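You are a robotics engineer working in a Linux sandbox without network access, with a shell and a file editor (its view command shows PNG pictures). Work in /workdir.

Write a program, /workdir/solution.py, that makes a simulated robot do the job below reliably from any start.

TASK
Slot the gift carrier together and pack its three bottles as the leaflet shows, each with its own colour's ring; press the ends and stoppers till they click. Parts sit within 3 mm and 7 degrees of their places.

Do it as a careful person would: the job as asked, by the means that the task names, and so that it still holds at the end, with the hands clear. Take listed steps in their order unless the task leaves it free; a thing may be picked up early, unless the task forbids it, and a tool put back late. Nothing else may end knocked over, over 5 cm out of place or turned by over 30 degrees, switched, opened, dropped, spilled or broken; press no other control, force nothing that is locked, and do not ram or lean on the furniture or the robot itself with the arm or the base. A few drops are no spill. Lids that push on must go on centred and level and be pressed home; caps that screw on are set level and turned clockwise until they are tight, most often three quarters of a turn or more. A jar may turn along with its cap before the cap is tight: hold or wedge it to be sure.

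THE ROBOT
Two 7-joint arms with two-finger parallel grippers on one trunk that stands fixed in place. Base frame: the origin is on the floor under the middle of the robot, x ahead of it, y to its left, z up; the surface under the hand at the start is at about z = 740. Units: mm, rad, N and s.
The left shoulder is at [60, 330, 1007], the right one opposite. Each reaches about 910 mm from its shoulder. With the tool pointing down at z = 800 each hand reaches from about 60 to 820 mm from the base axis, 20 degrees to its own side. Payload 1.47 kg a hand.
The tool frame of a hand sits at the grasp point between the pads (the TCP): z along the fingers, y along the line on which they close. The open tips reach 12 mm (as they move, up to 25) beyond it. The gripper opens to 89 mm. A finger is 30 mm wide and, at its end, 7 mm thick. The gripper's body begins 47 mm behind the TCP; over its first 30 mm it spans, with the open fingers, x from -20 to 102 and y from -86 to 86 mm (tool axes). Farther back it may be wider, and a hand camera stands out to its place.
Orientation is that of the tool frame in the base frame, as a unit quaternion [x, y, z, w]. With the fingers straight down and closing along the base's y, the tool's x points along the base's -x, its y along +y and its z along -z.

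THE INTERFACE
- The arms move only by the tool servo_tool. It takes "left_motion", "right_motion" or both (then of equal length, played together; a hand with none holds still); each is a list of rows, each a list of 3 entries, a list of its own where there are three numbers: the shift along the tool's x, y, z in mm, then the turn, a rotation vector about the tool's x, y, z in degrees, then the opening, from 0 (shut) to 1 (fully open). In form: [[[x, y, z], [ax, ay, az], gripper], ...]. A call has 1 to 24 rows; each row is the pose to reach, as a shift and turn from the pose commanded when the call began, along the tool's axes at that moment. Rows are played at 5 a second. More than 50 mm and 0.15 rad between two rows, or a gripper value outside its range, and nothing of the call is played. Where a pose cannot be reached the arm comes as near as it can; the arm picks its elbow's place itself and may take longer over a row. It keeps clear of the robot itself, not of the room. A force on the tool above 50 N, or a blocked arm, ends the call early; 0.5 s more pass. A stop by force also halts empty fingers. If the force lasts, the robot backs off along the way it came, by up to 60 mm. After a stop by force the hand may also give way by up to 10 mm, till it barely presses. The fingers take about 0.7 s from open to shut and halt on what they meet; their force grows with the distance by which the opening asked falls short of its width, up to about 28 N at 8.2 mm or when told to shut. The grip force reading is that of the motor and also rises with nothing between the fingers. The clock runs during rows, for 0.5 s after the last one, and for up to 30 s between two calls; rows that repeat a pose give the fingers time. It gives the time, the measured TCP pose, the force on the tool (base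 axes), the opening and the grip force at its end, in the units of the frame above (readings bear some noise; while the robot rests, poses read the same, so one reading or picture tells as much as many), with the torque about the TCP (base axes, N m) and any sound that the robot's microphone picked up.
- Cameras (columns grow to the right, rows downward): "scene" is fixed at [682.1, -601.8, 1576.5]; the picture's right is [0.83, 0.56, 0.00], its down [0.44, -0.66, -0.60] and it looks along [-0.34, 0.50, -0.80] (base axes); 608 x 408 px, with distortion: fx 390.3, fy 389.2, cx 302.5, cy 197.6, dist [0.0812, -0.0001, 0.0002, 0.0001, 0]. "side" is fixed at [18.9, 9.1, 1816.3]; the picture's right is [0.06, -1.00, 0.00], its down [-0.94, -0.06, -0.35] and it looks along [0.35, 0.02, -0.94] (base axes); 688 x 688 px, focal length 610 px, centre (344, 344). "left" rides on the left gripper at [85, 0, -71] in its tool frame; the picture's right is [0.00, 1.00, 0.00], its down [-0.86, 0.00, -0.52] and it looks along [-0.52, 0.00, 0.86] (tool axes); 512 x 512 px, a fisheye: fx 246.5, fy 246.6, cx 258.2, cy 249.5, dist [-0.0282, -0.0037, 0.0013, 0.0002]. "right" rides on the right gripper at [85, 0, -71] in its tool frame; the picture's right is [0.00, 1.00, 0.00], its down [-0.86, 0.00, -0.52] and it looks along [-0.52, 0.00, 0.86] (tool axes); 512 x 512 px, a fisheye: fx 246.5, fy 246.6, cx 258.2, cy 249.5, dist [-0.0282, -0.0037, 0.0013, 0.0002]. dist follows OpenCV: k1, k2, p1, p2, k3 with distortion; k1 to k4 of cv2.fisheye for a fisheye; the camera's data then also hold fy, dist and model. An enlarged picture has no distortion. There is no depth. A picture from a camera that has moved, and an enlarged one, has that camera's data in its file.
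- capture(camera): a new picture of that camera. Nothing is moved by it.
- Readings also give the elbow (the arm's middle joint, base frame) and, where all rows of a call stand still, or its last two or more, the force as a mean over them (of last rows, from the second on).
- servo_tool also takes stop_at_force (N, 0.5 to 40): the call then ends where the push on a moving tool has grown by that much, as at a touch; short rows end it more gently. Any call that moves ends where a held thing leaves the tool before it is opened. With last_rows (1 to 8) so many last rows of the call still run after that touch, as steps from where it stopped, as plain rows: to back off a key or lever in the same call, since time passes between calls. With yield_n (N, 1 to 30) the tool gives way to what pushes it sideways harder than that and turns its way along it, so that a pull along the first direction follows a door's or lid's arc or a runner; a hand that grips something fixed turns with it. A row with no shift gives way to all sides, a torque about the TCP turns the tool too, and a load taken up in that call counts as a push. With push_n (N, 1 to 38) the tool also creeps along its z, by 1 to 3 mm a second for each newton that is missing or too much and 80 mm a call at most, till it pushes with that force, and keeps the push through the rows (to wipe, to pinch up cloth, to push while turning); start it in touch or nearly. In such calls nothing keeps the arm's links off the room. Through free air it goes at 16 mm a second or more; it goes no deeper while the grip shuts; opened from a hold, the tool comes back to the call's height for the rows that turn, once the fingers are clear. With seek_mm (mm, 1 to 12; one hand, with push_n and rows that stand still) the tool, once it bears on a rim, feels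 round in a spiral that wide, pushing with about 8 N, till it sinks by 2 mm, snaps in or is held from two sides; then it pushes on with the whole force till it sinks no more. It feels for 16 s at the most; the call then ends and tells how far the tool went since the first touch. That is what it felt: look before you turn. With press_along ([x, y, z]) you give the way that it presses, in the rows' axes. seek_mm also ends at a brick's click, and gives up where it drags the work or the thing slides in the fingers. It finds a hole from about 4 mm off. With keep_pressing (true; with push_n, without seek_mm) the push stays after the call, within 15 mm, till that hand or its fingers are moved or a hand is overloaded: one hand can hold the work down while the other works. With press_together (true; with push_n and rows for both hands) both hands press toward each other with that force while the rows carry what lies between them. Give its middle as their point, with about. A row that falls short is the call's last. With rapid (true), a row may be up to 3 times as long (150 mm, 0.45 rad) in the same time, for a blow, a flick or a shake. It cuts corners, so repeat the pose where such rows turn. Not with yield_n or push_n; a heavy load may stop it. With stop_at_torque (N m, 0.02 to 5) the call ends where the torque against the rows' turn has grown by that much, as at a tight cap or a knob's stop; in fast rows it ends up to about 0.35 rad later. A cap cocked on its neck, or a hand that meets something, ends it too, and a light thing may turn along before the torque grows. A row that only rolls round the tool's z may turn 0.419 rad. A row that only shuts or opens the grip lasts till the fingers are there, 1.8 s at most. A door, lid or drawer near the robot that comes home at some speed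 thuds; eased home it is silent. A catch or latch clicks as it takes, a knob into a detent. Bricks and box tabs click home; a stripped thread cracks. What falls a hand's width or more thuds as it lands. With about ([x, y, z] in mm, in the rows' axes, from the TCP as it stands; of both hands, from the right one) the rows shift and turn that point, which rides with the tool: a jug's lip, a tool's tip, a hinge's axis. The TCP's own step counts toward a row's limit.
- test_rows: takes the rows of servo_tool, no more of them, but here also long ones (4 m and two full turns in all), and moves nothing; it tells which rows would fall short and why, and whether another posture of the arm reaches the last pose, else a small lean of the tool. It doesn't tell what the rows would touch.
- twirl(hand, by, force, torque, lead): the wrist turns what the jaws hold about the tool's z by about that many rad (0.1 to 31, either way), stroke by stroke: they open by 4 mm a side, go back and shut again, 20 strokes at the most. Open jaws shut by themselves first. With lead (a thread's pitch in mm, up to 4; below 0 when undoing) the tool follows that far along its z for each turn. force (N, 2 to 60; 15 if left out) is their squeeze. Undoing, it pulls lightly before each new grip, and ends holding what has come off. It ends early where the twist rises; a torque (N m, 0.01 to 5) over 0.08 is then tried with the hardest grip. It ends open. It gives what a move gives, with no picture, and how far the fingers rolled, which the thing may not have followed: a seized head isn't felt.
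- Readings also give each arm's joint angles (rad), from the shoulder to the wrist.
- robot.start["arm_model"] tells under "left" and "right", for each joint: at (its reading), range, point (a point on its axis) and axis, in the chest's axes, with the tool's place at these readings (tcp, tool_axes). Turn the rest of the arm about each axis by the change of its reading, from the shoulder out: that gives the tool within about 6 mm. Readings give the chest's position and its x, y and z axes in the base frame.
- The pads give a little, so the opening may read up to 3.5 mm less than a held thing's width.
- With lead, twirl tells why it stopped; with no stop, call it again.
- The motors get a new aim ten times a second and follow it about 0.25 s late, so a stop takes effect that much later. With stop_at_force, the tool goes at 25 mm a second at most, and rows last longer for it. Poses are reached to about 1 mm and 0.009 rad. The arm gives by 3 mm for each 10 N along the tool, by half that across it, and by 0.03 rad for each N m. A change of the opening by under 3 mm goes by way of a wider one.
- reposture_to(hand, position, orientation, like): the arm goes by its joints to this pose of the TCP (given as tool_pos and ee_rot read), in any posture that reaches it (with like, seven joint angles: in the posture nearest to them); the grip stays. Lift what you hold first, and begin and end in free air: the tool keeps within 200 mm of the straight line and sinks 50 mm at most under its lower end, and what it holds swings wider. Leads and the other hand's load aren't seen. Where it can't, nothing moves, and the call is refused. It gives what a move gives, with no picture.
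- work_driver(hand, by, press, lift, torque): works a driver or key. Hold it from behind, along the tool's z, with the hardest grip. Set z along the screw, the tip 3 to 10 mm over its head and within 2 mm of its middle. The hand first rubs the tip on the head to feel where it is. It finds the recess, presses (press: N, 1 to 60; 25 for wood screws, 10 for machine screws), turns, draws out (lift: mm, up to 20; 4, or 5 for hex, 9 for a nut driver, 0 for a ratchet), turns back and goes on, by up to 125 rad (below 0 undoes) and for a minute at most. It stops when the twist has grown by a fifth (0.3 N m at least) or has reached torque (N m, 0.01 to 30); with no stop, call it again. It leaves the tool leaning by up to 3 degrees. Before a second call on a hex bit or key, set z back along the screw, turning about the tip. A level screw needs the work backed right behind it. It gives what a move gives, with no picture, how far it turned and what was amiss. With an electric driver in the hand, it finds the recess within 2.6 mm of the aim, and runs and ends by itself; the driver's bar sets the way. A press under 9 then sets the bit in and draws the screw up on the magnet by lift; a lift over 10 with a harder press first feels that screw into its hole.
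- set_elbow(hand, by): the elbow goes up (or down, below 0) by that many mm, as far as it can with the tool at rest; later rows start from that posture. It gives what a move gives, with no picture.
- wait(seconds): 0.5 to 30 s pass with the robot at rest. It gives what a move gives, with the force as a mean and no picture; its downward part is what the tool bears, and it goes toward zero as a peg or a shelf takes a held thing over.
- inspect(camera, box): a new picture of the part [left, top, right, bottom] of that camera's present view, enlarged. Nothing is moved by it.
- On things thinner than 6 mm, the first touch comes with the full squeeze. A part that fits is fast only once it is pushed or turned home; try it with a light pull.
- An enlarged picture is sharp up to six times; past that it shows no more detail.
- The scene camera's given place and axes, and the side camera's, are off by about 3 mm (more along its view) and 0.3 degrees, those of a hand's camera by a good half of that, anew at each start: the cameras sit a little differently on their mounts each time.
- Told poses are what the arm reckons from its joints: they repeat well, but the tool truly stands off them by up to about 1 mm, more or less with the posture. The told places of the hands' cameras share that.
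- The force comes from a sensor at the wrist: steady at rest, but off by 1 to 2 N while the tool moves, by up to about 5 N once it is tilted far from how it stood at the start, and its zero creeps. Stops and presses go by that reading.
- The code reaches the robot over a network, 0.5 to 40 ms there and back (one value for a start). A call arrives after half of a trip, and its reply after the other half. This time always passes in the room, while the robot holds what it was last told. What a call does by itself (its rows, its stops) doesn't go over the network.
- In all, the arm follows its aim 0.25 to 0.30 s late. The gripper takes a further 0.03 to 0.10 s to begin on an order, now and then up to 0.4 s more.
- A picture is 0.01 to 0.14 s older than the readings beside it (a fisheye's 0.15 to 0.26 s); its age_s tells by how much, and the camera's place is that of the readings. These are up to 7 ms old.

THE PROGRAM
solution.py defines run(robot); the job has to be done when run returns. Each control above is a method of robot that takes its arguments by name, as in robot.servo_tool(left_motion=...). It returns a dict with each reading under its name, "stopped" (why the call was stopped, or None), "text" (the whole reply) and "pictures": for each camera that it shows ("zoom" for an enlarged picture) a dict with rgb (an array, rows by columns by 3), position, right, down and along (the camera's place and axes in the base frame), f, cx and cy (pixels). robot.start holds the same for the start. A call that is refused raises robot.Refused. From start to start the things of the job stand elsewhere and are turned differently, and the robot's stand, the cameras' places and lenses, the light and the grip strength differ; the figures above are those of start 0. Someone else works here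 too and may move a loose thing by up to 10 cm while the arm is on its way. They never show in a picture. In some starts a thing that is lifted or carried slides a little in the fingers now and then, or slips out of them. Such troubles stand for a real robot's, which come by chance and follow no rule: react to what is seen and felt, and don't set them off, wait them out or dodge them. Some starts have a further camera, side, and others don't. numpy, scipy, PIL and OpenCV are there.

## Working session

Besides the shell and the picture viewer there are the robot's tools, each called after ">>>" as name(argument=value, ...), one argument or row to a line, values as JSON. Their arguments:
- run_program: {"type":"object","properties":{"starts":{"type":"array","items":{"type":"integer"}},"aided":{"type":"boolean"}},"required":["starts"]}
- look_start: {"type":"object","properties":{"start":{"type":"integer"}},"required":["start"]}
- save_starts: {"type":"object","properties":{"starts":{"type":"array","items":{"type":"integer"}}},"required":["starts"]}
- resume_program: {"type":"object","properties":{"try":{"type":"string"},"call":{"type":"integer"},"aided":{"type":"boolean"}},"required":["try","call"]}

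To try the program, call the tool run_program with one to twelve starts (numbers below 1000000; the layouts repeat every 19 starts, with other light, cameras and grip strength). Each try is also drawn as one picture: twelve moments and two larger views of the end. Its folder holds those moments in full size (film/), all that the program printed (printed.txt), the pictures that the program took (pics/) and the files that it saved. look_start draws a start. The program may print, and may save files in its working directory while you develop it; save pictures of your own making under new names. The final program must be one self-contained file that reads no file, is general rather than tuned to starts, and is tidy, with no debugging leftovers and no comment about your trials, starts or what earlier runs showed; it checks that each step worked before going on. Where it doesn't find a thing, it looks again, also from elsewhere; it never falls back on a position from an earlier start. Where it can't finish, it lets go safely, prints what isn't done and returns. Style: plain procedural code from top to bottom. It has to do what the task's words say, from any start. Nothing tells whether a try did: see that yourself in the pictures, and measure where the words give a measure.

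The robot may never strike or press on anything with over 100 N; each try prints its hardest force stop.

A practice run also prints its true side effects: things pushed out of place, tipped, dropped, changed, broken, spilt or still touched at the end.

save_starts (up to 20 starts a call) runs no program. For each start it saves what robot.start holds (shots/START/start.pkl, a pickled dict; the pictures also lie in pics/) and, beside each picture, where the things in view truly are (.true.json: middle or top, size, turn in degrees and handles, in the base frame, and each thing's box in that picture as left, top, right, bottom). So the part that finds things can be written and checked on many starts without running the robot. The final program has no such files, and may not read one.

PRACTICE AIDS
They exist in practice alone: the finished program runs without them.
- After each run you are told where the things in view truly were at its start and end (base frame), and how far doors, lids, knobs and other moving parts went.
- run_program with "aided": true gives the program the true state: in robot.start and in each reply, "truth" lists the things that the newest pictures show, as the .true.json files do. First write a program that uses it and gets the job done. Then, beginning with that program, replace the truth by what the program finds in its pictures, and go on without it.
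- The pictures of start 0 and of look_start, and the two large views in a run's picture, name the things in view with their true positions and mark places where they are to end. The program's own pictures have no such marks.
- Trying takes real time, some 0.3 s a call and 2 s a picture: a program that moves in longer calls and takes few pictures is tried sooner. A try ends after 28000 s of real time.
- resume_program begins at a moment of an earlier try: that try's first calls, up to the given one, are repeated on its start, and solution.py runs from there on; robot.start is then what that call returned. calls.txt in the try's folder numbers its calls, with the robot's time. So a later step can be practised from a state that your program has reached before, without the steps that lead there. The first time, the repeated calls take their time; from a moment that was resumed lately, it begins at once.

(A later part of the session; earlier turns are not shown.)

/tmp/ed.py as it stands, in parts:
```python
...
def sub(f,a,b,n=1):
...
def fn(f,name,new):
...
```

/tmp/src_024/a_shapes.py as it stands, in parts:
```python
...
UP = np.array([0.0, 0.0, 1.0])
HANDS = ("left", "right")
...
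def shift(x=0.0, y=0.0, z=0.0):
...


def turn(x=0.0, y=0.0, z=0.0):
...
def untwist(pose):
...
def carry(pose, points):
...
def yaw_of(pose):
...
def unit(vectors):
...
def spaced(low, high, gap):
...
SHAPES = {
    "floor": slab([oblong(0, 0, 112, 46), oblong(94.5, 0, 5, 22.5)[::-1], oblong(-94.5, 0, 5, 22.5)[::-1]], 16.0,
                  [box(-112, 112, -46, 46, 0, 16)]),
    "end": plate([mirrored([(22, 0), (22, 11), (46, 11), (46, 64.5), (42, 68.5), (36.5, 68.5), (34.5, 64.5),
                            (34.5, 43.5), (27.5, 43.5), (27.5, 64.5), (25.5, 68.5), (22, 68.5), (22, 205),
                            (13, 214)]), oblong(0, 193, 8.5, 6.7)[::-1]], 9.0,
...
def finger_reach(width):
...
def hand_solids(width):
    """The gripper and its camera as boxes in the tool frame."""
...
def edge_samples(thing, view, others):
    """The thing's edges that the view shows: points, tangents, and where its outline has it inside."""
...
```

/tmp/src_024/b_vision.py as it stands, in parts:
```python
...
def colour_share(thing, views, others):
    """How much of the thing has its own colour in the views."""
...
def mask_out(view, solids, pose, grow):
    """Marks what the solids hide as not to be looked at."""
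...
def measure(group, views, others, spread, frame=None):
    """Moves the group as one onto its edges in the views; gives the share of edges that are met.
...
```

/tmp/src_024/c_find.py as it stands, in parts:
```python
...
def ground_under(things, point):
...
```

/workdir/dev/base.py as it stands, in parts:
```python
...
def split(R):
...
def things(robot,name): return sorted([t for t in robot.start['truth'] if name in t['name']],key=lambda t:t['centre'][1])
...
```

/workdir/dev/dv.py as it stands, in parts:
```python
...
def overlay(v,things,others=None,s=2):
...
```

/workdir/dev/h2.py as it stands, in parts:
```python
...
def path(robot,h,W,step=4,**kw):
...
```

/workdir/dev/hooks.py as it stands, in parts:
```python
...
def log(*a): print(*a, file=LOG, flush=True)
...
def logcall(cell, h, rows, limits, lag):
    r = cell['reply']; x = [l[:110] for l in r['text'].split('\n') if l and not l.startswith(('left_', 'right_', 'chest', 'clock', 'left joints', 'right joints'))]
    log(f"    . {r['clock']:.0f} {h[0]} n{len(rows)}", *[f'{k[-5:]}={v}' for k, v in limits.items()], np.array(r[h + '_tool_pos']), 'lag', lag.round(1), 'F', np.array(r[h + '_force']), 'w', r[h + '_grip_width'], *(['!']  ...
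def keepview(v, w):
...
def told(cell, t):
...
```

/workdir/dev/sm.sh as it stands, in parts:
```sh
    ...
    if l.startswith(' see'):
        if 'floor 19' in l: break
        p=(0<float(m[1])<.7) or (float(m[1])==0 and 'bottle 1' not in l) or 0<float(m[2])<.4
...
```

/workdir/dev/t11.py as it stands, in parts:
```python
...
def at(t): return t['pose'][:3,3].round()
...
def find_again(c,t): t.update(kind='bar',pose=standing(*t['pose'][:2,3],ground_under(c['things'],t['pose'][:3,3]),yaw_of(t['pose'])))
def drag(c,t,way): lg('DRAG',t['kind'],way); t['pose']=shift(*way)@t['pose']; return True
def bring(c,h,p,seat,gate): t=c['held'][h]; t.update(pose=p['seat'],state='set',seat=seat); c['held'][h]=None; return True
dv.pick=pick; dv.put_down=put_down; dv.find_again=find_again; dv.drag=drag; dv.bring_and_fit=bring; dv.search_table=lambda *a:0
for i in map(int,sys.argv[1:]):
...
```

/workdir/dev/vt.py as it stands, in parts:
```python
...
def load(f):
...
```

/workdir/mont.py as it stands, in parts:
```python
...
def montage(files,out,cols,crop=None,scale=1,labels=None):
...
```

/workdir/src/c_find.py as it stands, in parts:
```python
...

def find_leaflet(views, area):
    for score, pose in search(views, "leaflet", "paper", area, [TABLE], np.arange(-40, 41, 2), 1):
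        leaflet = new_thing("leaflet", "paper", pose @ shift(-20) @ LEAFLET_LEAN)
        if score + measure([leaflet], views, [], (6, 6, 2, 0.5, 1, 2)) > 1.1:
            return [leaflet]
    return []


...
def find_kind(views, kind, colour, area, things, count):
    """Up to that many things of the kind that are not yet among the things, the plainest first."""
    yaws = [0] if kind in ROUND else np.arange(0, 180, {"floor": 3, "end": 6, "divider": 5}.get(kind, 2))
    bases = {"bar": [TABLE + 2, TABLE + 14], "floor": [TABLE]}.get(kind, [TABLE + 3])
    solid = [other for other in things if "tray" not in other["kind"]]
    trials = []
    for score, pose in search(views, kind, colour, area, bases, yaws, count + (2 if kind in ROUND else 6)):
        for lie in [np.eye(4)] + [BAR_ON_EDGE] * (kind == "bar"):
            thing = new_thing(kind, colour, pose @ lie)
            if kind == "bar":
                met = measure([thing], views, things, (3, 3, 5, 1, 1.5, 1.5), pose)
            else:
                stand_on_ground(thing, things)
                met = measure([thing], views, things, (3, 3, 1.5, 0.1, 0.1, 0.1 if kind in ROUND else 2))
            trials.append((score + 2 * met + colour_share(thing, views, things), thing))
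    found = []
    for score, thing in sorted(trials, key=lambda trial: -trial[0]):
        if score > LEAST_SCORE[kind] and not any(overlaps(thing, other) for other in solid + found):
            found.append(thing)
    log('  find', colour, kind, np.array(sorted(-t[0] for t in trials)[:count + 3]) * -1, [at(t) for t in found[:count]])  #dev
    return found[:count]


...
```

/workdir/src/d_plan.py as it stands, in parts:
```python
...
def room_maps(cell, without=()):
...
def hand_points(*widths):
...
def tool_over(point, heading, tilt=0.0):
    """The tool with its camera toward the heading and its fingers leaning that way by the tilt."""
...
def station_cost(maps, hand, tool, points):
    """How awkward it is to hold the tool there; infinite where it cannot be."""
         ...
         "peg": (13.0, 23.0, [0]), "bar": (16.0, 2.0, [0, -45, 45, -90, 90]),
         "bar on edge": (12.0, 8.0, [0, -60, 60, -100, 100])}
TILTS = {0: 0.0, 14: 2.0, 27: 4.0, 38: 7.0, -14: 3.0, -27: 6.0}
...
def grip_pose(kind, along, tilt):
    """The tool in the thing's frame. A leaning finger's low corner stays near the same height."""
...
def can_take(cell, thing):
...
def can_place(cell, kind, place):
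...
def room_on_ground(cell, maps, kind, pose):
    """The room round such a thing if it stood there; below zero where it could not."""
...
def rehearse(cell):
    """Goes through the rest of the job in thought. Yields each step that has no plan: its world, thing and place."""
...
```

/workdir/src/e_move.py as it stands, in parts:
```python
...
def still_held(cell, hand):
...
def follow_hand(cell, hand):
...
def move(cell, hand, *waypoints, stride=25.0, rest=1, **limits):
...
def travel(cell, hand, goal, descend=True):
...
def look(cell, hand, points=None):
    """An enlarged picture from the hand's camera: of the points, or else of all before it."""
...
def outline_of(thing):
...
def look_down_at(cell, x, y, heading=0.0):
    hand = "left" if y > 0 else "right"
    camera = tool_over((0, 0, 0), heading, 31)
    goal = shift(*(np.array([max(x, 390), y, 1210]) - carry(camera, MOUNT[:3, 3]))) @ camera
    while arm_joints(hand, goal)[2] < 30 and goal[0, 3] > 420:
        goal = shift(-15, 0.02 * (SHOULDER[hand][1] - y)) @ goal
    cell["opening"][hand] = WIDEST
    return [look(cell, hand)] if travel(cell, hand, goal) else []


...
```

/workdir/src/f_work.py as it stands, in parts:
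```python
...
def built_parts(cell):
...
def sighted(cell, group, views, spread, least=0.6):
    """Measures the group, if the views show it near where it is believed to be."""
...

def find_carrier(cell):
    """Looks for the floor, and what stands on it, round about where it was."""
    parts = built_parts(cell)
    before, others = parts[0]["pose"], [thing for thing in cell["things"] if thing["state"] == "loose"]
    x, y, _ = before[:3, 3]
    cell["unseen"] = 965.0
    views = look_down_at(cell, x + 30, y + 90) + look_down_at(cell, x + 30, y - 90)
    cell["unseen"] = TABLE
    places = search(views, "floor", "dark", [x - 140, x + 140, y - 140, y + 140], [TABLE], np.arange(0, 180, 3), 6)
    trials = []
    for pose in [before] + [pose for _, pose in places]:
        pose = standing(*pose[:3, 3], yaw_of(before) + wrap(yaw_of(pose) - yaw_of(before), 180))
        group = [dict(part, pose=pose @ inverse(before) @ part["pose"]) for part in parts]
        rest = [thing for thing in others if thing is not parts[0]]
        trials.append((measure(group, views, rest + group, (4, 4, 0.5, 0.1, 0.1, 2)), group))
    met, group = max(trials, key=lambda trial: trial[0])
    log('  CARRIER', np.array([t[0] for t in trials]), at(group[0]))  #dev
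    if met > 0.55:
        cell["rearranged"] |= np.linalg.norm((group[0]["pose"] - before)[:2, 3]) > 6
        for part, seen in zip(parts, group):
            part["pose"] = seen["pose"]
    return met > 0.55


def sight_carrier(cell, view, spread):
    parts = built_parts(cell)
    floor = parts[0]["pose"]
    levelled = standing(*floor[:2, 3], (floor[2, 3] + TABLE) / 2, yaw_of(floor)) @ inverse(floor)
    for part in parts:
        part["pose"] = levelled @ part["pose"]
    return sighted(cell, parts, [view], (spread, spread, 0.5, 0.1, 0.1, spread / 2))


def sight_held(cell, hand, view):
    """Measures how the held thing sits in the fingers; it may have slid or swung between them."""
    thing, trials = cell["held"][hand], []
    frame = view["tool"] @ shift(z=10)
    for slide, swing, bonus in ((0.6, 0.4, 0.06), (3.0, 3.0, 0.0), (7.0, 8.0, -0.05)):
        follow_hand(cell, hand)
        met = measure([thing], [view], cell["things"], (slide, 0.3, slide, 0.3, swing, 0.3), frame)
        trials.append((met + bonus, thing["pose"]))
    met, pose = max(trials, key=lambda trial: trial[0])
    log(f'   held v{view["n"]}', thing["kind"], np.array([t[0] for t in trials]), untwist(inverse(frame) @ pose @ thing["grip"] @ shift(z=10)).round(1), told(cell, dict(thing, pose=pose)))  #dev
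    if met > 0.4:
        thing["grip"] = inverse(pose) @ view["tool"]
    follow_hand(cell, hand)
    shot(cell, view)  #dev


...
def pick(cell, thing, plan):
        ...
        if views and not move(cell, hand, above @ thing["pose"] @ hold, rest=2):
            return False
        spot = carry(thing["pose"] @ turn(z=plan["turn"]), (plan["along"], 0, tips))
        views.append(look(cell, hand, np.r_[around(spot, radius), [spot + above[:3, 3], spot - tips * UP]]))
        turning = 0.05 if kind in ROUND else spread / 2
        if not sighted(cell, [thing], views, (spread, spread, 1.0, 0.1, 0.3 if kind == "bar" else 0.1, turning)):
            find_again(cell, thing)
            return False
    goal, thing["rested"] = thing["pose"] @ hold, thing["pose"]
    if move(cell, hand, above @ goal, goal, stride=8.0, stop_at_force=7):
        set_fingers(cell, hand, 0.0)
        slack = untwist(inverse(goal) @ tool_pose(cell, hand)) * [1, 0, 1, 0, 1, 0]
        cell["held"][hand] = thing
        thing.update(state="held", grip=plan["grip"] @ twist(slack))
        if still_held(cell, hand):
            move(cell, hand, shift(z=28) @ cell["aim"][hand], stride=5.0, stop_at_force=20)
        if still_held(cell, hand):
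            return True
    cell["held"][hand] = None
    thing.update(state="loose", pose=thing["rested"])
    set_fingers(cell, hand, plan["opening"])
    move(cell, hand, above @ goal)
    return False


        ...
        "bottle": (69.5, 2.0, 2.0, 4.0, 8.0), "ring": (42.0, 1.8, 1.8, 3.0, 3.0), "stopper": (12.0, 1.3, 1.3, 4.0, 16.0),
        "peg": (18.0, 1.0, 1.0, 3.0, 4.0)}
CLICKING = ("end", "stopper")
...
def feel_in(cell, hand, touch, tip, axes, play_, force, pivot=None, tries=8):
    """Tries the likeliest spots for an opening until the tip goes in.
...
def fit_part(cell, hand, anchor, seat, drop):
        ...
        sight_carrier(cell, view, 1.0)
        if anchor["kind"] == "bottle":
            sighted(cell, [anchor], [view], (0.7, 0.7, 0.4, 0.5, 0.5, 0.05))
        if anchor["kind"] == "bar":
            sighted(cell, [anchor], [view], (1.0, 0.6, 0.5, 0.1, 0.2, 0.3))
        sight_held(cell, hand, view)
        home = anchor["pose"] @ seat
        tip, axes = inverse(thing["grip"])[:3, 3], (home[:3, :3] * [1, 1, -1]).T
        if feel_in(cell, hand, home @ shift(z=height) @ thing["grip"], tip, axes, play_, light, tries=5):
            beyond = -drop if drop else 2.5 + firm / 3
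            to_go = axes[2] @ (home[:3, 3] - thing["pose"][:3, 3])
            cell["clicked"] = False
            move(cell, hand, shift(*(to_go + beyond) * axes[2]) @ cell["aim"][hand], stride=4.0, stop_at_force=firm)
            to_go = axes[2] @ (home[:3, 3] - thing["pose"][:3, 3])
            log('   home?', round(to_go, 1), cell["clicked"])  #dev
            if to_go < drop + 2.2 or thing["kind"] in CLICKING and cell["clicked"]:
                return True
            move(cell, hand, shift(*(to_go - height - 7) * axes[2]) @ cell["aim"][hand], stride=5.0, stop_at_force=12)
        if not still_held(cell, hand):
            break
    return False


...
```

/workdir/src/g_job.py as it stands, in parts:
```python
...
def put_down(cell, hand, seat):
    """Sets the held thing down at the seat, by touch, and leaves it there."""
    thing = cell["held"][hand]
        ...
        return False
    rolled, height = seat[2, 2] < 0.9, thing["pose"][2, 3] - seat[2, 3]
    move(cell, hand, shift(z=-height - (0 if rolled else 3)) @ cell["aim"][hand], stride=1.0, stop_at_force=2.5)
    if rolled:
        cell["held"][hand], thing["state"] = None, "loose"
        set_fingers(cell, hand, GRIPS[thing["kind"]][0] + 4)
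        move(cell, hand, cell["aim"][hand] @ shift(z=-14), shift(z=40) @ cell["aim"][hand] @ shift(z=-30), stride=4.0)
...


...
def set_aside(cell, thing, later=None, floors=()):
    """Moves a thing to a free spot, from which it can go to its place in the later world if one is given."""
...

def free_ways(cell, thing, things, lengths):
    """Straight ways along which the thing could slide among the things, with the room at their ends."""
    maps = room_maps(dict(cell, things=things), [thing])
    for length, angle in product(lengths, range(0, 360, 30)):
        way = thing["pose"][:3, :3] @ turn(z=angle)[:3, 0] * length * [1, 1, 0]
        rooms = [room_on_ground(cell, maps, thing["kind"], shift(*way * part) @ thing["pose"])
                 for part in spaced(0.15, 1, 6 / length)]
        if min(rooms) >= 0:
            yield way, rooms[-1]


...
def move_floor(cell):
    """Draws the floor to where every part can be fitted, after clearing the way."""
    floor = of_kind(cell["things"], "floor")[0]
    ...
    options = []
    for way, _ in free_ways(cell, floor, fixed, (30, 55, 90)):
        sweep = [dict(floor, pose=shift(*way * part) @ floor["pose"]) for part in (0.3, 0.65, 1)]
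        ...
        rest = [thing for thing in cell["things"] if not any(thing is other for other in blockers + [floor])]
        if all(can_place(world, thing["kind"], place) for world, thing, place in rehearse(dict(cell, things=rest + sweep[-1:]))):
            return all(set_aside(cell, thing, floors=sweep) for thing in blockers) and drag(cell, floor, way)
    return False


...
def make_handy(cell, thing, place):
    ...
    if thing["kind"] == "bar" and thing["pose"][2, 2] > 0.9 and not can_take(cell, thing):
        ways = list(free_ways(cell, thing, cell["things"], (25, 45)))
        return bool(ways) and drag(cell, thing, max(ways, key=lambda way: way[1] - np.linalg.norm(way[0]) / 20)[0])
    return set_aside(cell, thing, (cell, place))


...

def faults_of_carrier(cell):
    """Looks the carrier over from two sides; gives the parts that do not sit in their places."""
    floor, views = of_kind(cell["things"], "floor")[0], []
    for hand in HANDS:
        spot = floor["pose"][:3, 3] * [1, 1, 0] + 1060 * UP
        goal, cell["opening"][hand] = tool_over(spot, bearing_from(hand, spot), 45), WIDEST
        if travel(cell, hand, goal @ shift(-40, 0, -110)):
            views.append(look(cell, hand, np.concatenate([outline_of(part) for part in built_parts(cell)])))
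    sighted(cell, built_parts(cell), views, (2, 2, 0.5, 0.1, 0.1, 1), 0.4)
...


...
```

```bash
cd /workdir; cat >> dev/dv.py <<'E'
def runview(run,n):
    d=glob.glob(f'/workdir/runs/{run}')[0]; V=pickle.load(open(d+'/views.pkl','rb'))
    F=[f for f in sorted(glob.glob(d+'/pics/*.png')) if not os.path.basename(f).startswith('000_')]
    v=dict(V[n]); v['rgb']=cv2.imread(F[n])[:,:,::-1].astype(np.float32); v['clear']=np.ones(v['rgb'].shape[:2],bool); v['file']=F[n]; v['n']=n
    return mask_out(v,np.delete(hand_solids(v['w']),[3,4,5],0),v['tool'],0.3)
E
cat > /tmp/a.py <<'E'
import sys; sys.path.insert(0,'/workdir/dev')
from dv import *
ims=[]
for n,al in ((33,-23),(54,0),(63,0),(42,-23),(50,0),(76,0),(25,0)):
    v=runview('025_start2',n); W=v['things']; t=[t for t in W if t['state']=='held'][0]; g=grip_pose(t['kind'],al,0); fr=v['tool']@shift(z=10); o=[]
    for off,sp in ((0,(.6,.3,.6,.3,.4,.3)),(0,(3,.3,3,.3,5,.3)),(7,(.6,.3,5,.3,3,.3)),(19,(.6,.3,5,.3,3,.3))):
        t['pose']=shift(z=-off)@v['tool']@inverse(g); m=measure([t],[v],W,sp,fr); o.append(f"{m:.2f}"+str(untwist(inverse(fr)@t['pose']@g@shift(z=10))[[0,2,4]].round(1)))
        if off==7 and n in(54,76) or off==19 and n==33: ims.append(overlay(v,[t],W,1))
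    print(n,t['kind'],*o)
montage(ims,'/tmp/o.png',3)
E
python3 /tmp/a.py
```

```text
33 side 0.63[ 0.   0.3 -0.1] 0.88[-0.8  5.8 -5. ] 1.02[-0.1 18.5  0.4] 1.01[-0.5 19.7 -0.3]
54 divider 0.91[-0.1 -0.   0. ] 0.98[ 1.   4.9 -2.4] 1.02[-0.3  7.7 -1.8] 1.02[-0.7  8.5 -2. ]
63 divider 0.91[-0.   0.1 -0. ] 1.01[ 1.   4.4 -1.1] 1.01[-0.2  7.3 -0.5] 1.01[-0.5  7.9 -0.7]
42 side 1.00[-0.2 -0.1 -0.1] 1.02[-1.2  0.8 -0.6] 1.00[-0.3  0.2 -0.4] 1.01[-0.5  0.9 -0.6]
50 divider 1.02[-0.2 -0.1 -0.1] 1.03[-0.4 -0.1 -0.5] 1.03[-0.2 -0.1 -0.5] 0.75[ 1.1 13.7  3.6]
76 bottle 0.56[-0.5  0.  -0.2] 0.72[-3.8  4.  -4.5] 0.65[-2.5  4.4 -5.4] 0.51[-3.1 17.6  4.9]
25 end 0.98[-0.1 -0.  -0. ] 0.98[-0.4  0.1  0.1] 0.98[-0.1  0.1 -0. ] 0.89[ 0.7 19.2  2.5]
```

View /tmp/o.png

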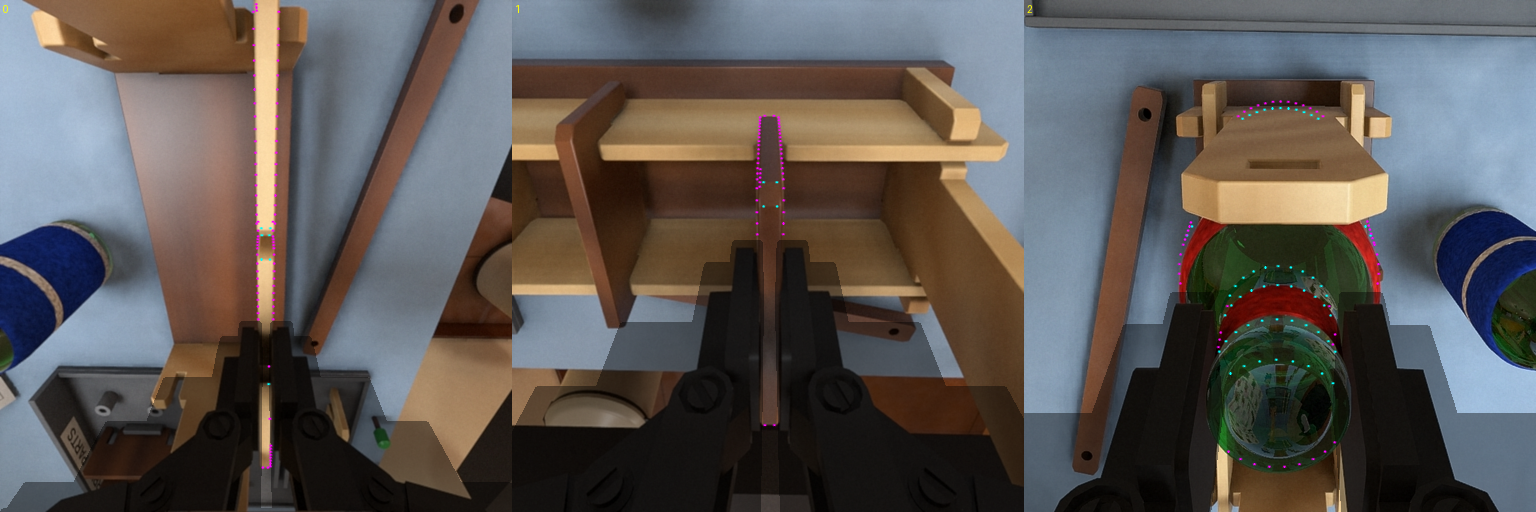

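```bash
cd /workdir; cat > /tmp/e2.py <<'E'
import sys; sys.path.insert(0,'/workdir/dev')
from ed import *
sub('f_work.py','''    for slide, swing, bonus in ((0.6, 0.4, 0.06), (3.0, 3.0, 0.0), (7.0, 8.0, -0.05)):
        follow_hand(cell, hand)
        met = measure([thing], [view], cell["things"], (slide, 0.3, slide, 0.3, swing, 0.3), frame)
''','''    for sunk, aside, down, swing, bonus in SLIDES:
        thing["pose"] = shift(z=-sunk) @ view["tool"] @ inverse(thing["grip"])
        met = measure([thing], [view], cell["things"], (aside, 0.3, down, 0.3, swing, 0.3), frame)
''')
sub('f_work.py','''def sight_held(''','''# How far a held thing may have sunk; its spread sideways, downward and in its swing; how likely that is.
SLIDES = ((0, 0.6, 0.6, 0.4, 0.05), (7, 0.6, 5.0, 3.0, 0.0), (19, 0.6, 5.0, 3.0, -0.02), (0, 3.0, 3.0, 5.0, -0.02))


def sight_held(''')
sub('f_work.py','(spread, spread, 0.5, 0.1, 0.1, spread / 2))','(spread, spread, 0.5, 0.1, 0.1, spread / 2), 0.45)')
sub('f_work.py','"peg": (18.0,','"peg": (16.0,')
sub('f_work.py','''        if feel_in(cell, hand, home @ shift(z=height)''','''        cell["clicked"] = False
        if feel_in(cell, hand, home @ shift(z=height)''')
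sub('f_work.py','''            cell["clicked"] = False
            move(''','''            move(''')
sub('f_work.py','''            if to_go < drop + 2.2 or thing["kind"] in CLICKING and cell["clicked"]:
                return True
''','''            if cell["clicked"] or to_go < (1.5 if thing["kind"] in CLICKING else drop + 2.2 if drop else 9.0):
                return True
''')
sub('f_work.py','''    goal, thing["rested"] = thing''','''    lift_onto_ground(thing, cell["things"], 0.5)
    goal, thing["rested"] = thing''')
sub('f_work.py','''        if still_held(cell, hand):
            return True
    cell["held"][hand] = None
''','''        devheld(cell, hand)  #dev
        if still_held(cell, hand):
            return True
    cell["held"][hand] = None
''')
sub('c_find.py','''def find_leaflet(''','''def lift_onto_ground(thing, things, slack=0.0):
    lowest = carry(thing["pose"], SHAPES[thing["kind"]]["edges"][:, :3])[:, 2].min()
    thing["pose"] = shift(z=max(0.0, ground_under(things, thing["pose"][:3, 3]) - slack - lowest)) @ thing["pose"]


def find_leaflet(''')
sub('c_find.py','''            trials.append((score + 2 * met + colour_share(thing, views, things), thing))
''','''            trials.append((score + 2 * met + colour_share(thing, views, things), thing))
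            lift_onto_ground(thing, things)
''')
sub('e_move.py','max(x, 390), y, 1210','max(x, 420), y, 1210')
sub('e_move.py','goal[0, 3] > 420','goal[0, 3] > 440')
sub('d_plan.py','"bar on edge": (12.0, 8.0,','"bar on edge": (12.0, 8.5,')
sub('g_job.py','''    rolled, height = seat[2, 2] < 0.9, thing["pose"][2, 3] - seat[2, 3]
    move(cell, hand, shift(z=-height - (0 if rolled else 3)) @ cell["aim"][hand], stride=1.0, stop_at_force=2.5)
''','''    rolled, height = seat[2, 2] < 0.9, thing["pose"][2, 3] - seat[2, 3]
    move(cell, hand, shift(z=-height - (7 if rolled else 3)) @ cell["aim"][hand], stride=1.0, stop_at_force=2.5)
''')
sub('g_job.py','GRIPS[thing["kind"]][0] + 4)','GRIPS[thing["kind"]][0] + 3)')
fn('g_job.py','free_ways','''
def free_ways(cell, thing, things, lengths):
    """Ways along the thing's axes on which it could slide among the things."""
    maps = room_maps(dict(cell, things=things), [thing])
    for length, angle in product(lengths, range(0, 360, 90)):
        way = turn(z=yaw_of(thing["pose"]) + angle)[:3, 0] * length
        if all(room_on_ground(cell, maps, thing["kind"], shift(*way * part) @ thing["pose"]) >= 0
               for part in spaced(0.15, 1, 6 / length)):
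            yield way
''')
fn('g_job.py','drag','''
def plan_push(cell, thing, way):
    """The hand that best pushes a flat thing along the way, its opening, and its pose behind the thing; or None."""
    maps, forward = room_maps(cell, [thing]), thing["pose"][:3, :3].T @ unit(way) * [1, 1, 0]
    behind = -forward * (np.abs(forward) @ SHAPES[thing["kind"]]["solids"][0, 3:6] + 23)
    opening, options = 50.0 * (thing["kind"] == "floor"), []
    for hand, heading, tilt in product(HANDS, (0, 180), (0, 14)):
        tool = tool_over(behind + (4 + tilt / 4) * UP, np.degrees(np.arctan2(forward[1], forward[0])) + heading, tilt)
        tool = tool @ shift(z=-finger_reach(opening))
        costs = [station_cost(maps, hand, shift(*way * part) @ thing["pose"] @ tool, hand_points(opening))
                 for part in (0, 0.3, 0.7, 1.1)]
        options.append((max(costs) + TILTS[tilt], (hand, opening, tool)))
    cost, plan = min(options, key=lambda option: option[0])
    return plan if cost < np.inf else None


def push(cell, thing, way):
    """Pushes a flat thing along the table with the edges of the fingers; True if it is found after that."""
    hand, cell["opening"][hand], tool = plan_push(cell, thing, way)
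    log('PUSH', thing["kind"], at(thing), way, hand)  #dev
    if not travel(cell, hand, shift(z=90) @ thing["pose"] @ tool):
        return False
    if sighted(cell, [thing], [look(cell, hand, outline_of(thing))], (2.5, 2.5, 1, 0.1, 0.1, 1.5)):
        start, high = thing["pose"] @ tool, shift(z=90)
        if move(cell, hand, shift(z=25) @ start, start, stride=8.0, stop_at_force=5):
            move(cell, hand, shift(*way + 7 * unit(way)) @ start, stride=4.0, stop_at_force=8)
            thing["pose"] = shift(*(cell["aim"][hand] - start)[:3, 3] * [1, 1, 0] - 7 * unit(way)) @ thing["pose"]
        back = shift(*-5 * unit(way)) @ cell["aim"][hand]
        move(cell, hand, back, back, high @ back, stride=8.0, rest=2)
        if sighted(cell, [thing], [look(cell, hand, outline_of(thing))], (5, 5, 0.5, 0.1, 0.1, 4)):
            return True
    return find_carrier(cell) if thing["kind"] == "floor" else find_again(cell, thing)
''')
sub('g_job.py','"""Draws the floor to','"""Pushes the floor to')
sub('g_job.py','for way, _ in free_ways(cell, floor, fixed','for way in free_ways(cell, floor, fixed')
sub('g_job.py','''        if all(can_place(world, thing["kind"], place) for world, thing, place in rehearse(dict(cell, things=rest + sweep[-1:]))):
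            return all(set_aside(cell, thing, floors=sweep) for thing in blockers) and drag(cell, floor, way)
''','''        snags = rehearse(dict(cell, things=rest + sweep[-1:]))
        if (plan_push(dict(cell, things=rest), floor, way)
                and all(can_place(world, thing["kind"], place) for world, thing, place in snags)):
            return set_aside(cell, blockers[0], floors=sweep) if blockers else push(cell, floor, way)
''')
sub('g_job.py','''        ways = list(free_ways(cell, thing, cell["things"], (25, 45)))
        return bool(ways) and drag(cell, thing, max(ways, key=lambda way: way[1] - np.linalg.norm(way[0]) / 20)[0])
''','''        rest = [other for other in cell["things"] if other is not thing]
        for way in free_ways(cell, thing, rest, (40, 60, 85, 115)):
            short = dict(thing, pose=shift(*way - 8 * unit(way)) @ thing["pose"])
            if plan_push(cell, thing, way) and can_take(dict(cell, things=rest), short):
                return push(cell, thing, way)
        return False
''')
# carrier search and last look
sub('f_work.py','''def find_carrier(cell):
    """Looks for the floor, and what stands on it, round about where it was."""
''','''def find_carrier(cell):
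    """Looks for the floor, and what stands on it, round about where it was; gives the views if it is found."""
''')
sub('f_work.py','''    if met > 0.55:
        cell["rearranged"] |=''','''    if met > 0.45:
        cell["rearranged"] |=''')
sub('f_work.py','    return met > 0.55\n','    return views if met > 0.45 else []\n')
fn('g_job.py','faults_of_carrier','''
def faults_of_carrier(cell):
    """Looks the carrier over from two sides; gives the parts that are in sight but not in their places."""
    views = find_carrier(cell)
    in_sight = [part for part in built_parts(cell)
                if not views or sum(len(edge_samples(part, view, cell["things"])) for view in views) > 40]
    return [part for part in in_sight if not views or not sighted(cell, [part], views, (0.6, 0.6, 0.6, 0.2, 0.2, 0.2), 0.3)]
''')
E
python3 /tmp/e2.py; cat >> dev/hooks.py <<'E'
def devheld(cell, hand):
    t = cell['held'][hand]; look(cell, hand, outline_of(t)); e = told(cell, t)
    if e and abs(float(e.split('[')[1].split(']')[0].split()[2])) > 2.5: log('LIFTED', t['kind'], e, cell['reply'][hand + '_grip_force'])
E
sed -i "s/'w', r\[h + '_grip_width'\],/'w', r[h + '_grip_width'], 'g', r[h + '_grip_force'],/" dev/hooks.py
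sed -i 's/def drag(c,t,way): lg(.DRAG./def push(c,t,way): lg("PUSH"/; s/dv.drag=drag/dv.push=push/' dev/t11.py; sed -i "s/'floor 19' in l/'floor 19' in l or 'floor 1 ' in l and 'peg' in step/" dev/sm.sh; python3 dev/t11.py 7 13 17 8; ./mk.sh
```

```text
layout 7
   ASIDE bar [608.  77. 756.] [425.91  42.35 740.  ] {'hand': 'left', 'tilt': 0, 'along': 0, 'turn': 0, 'opening': 32.0}
   SNAG side [472. 317. 746.]
   ASIDE bottle [518. -14. 740.] [ 566.44 -257.68  746.  ] {'hand': 'right', 'tilt': 0, 'along': 0, 'turn': 285, 'opening': 42.0}
   SNAG side [472. 317. 746.]
   PUSH floor [-55.   0.   0.]
   STEP green peg [-106.6    0. ] right tilt -27 0 29.0 11.5 12.5 69
   left 0 69
layout 13
   SNAG bar [448. 438. 740.]
   PUSH bar [84.99  1.48  0.  ]
   left 0 17
layout 17
   SNAG bar [527. 488. 740.]
   PUSH bar [115.   0.   0.]
   left 0 30
layout 8
   SNAG bar [340. 369. 748.]
   ASIDE bar [340. 369. 748.] [ 527.1  -235.48  746.  ] {'hand': 'left', 'tilt': 0, 'along': 100, 'turn': 180, 'opening': 20.0}
   left 0 23
1824 solution.py
```

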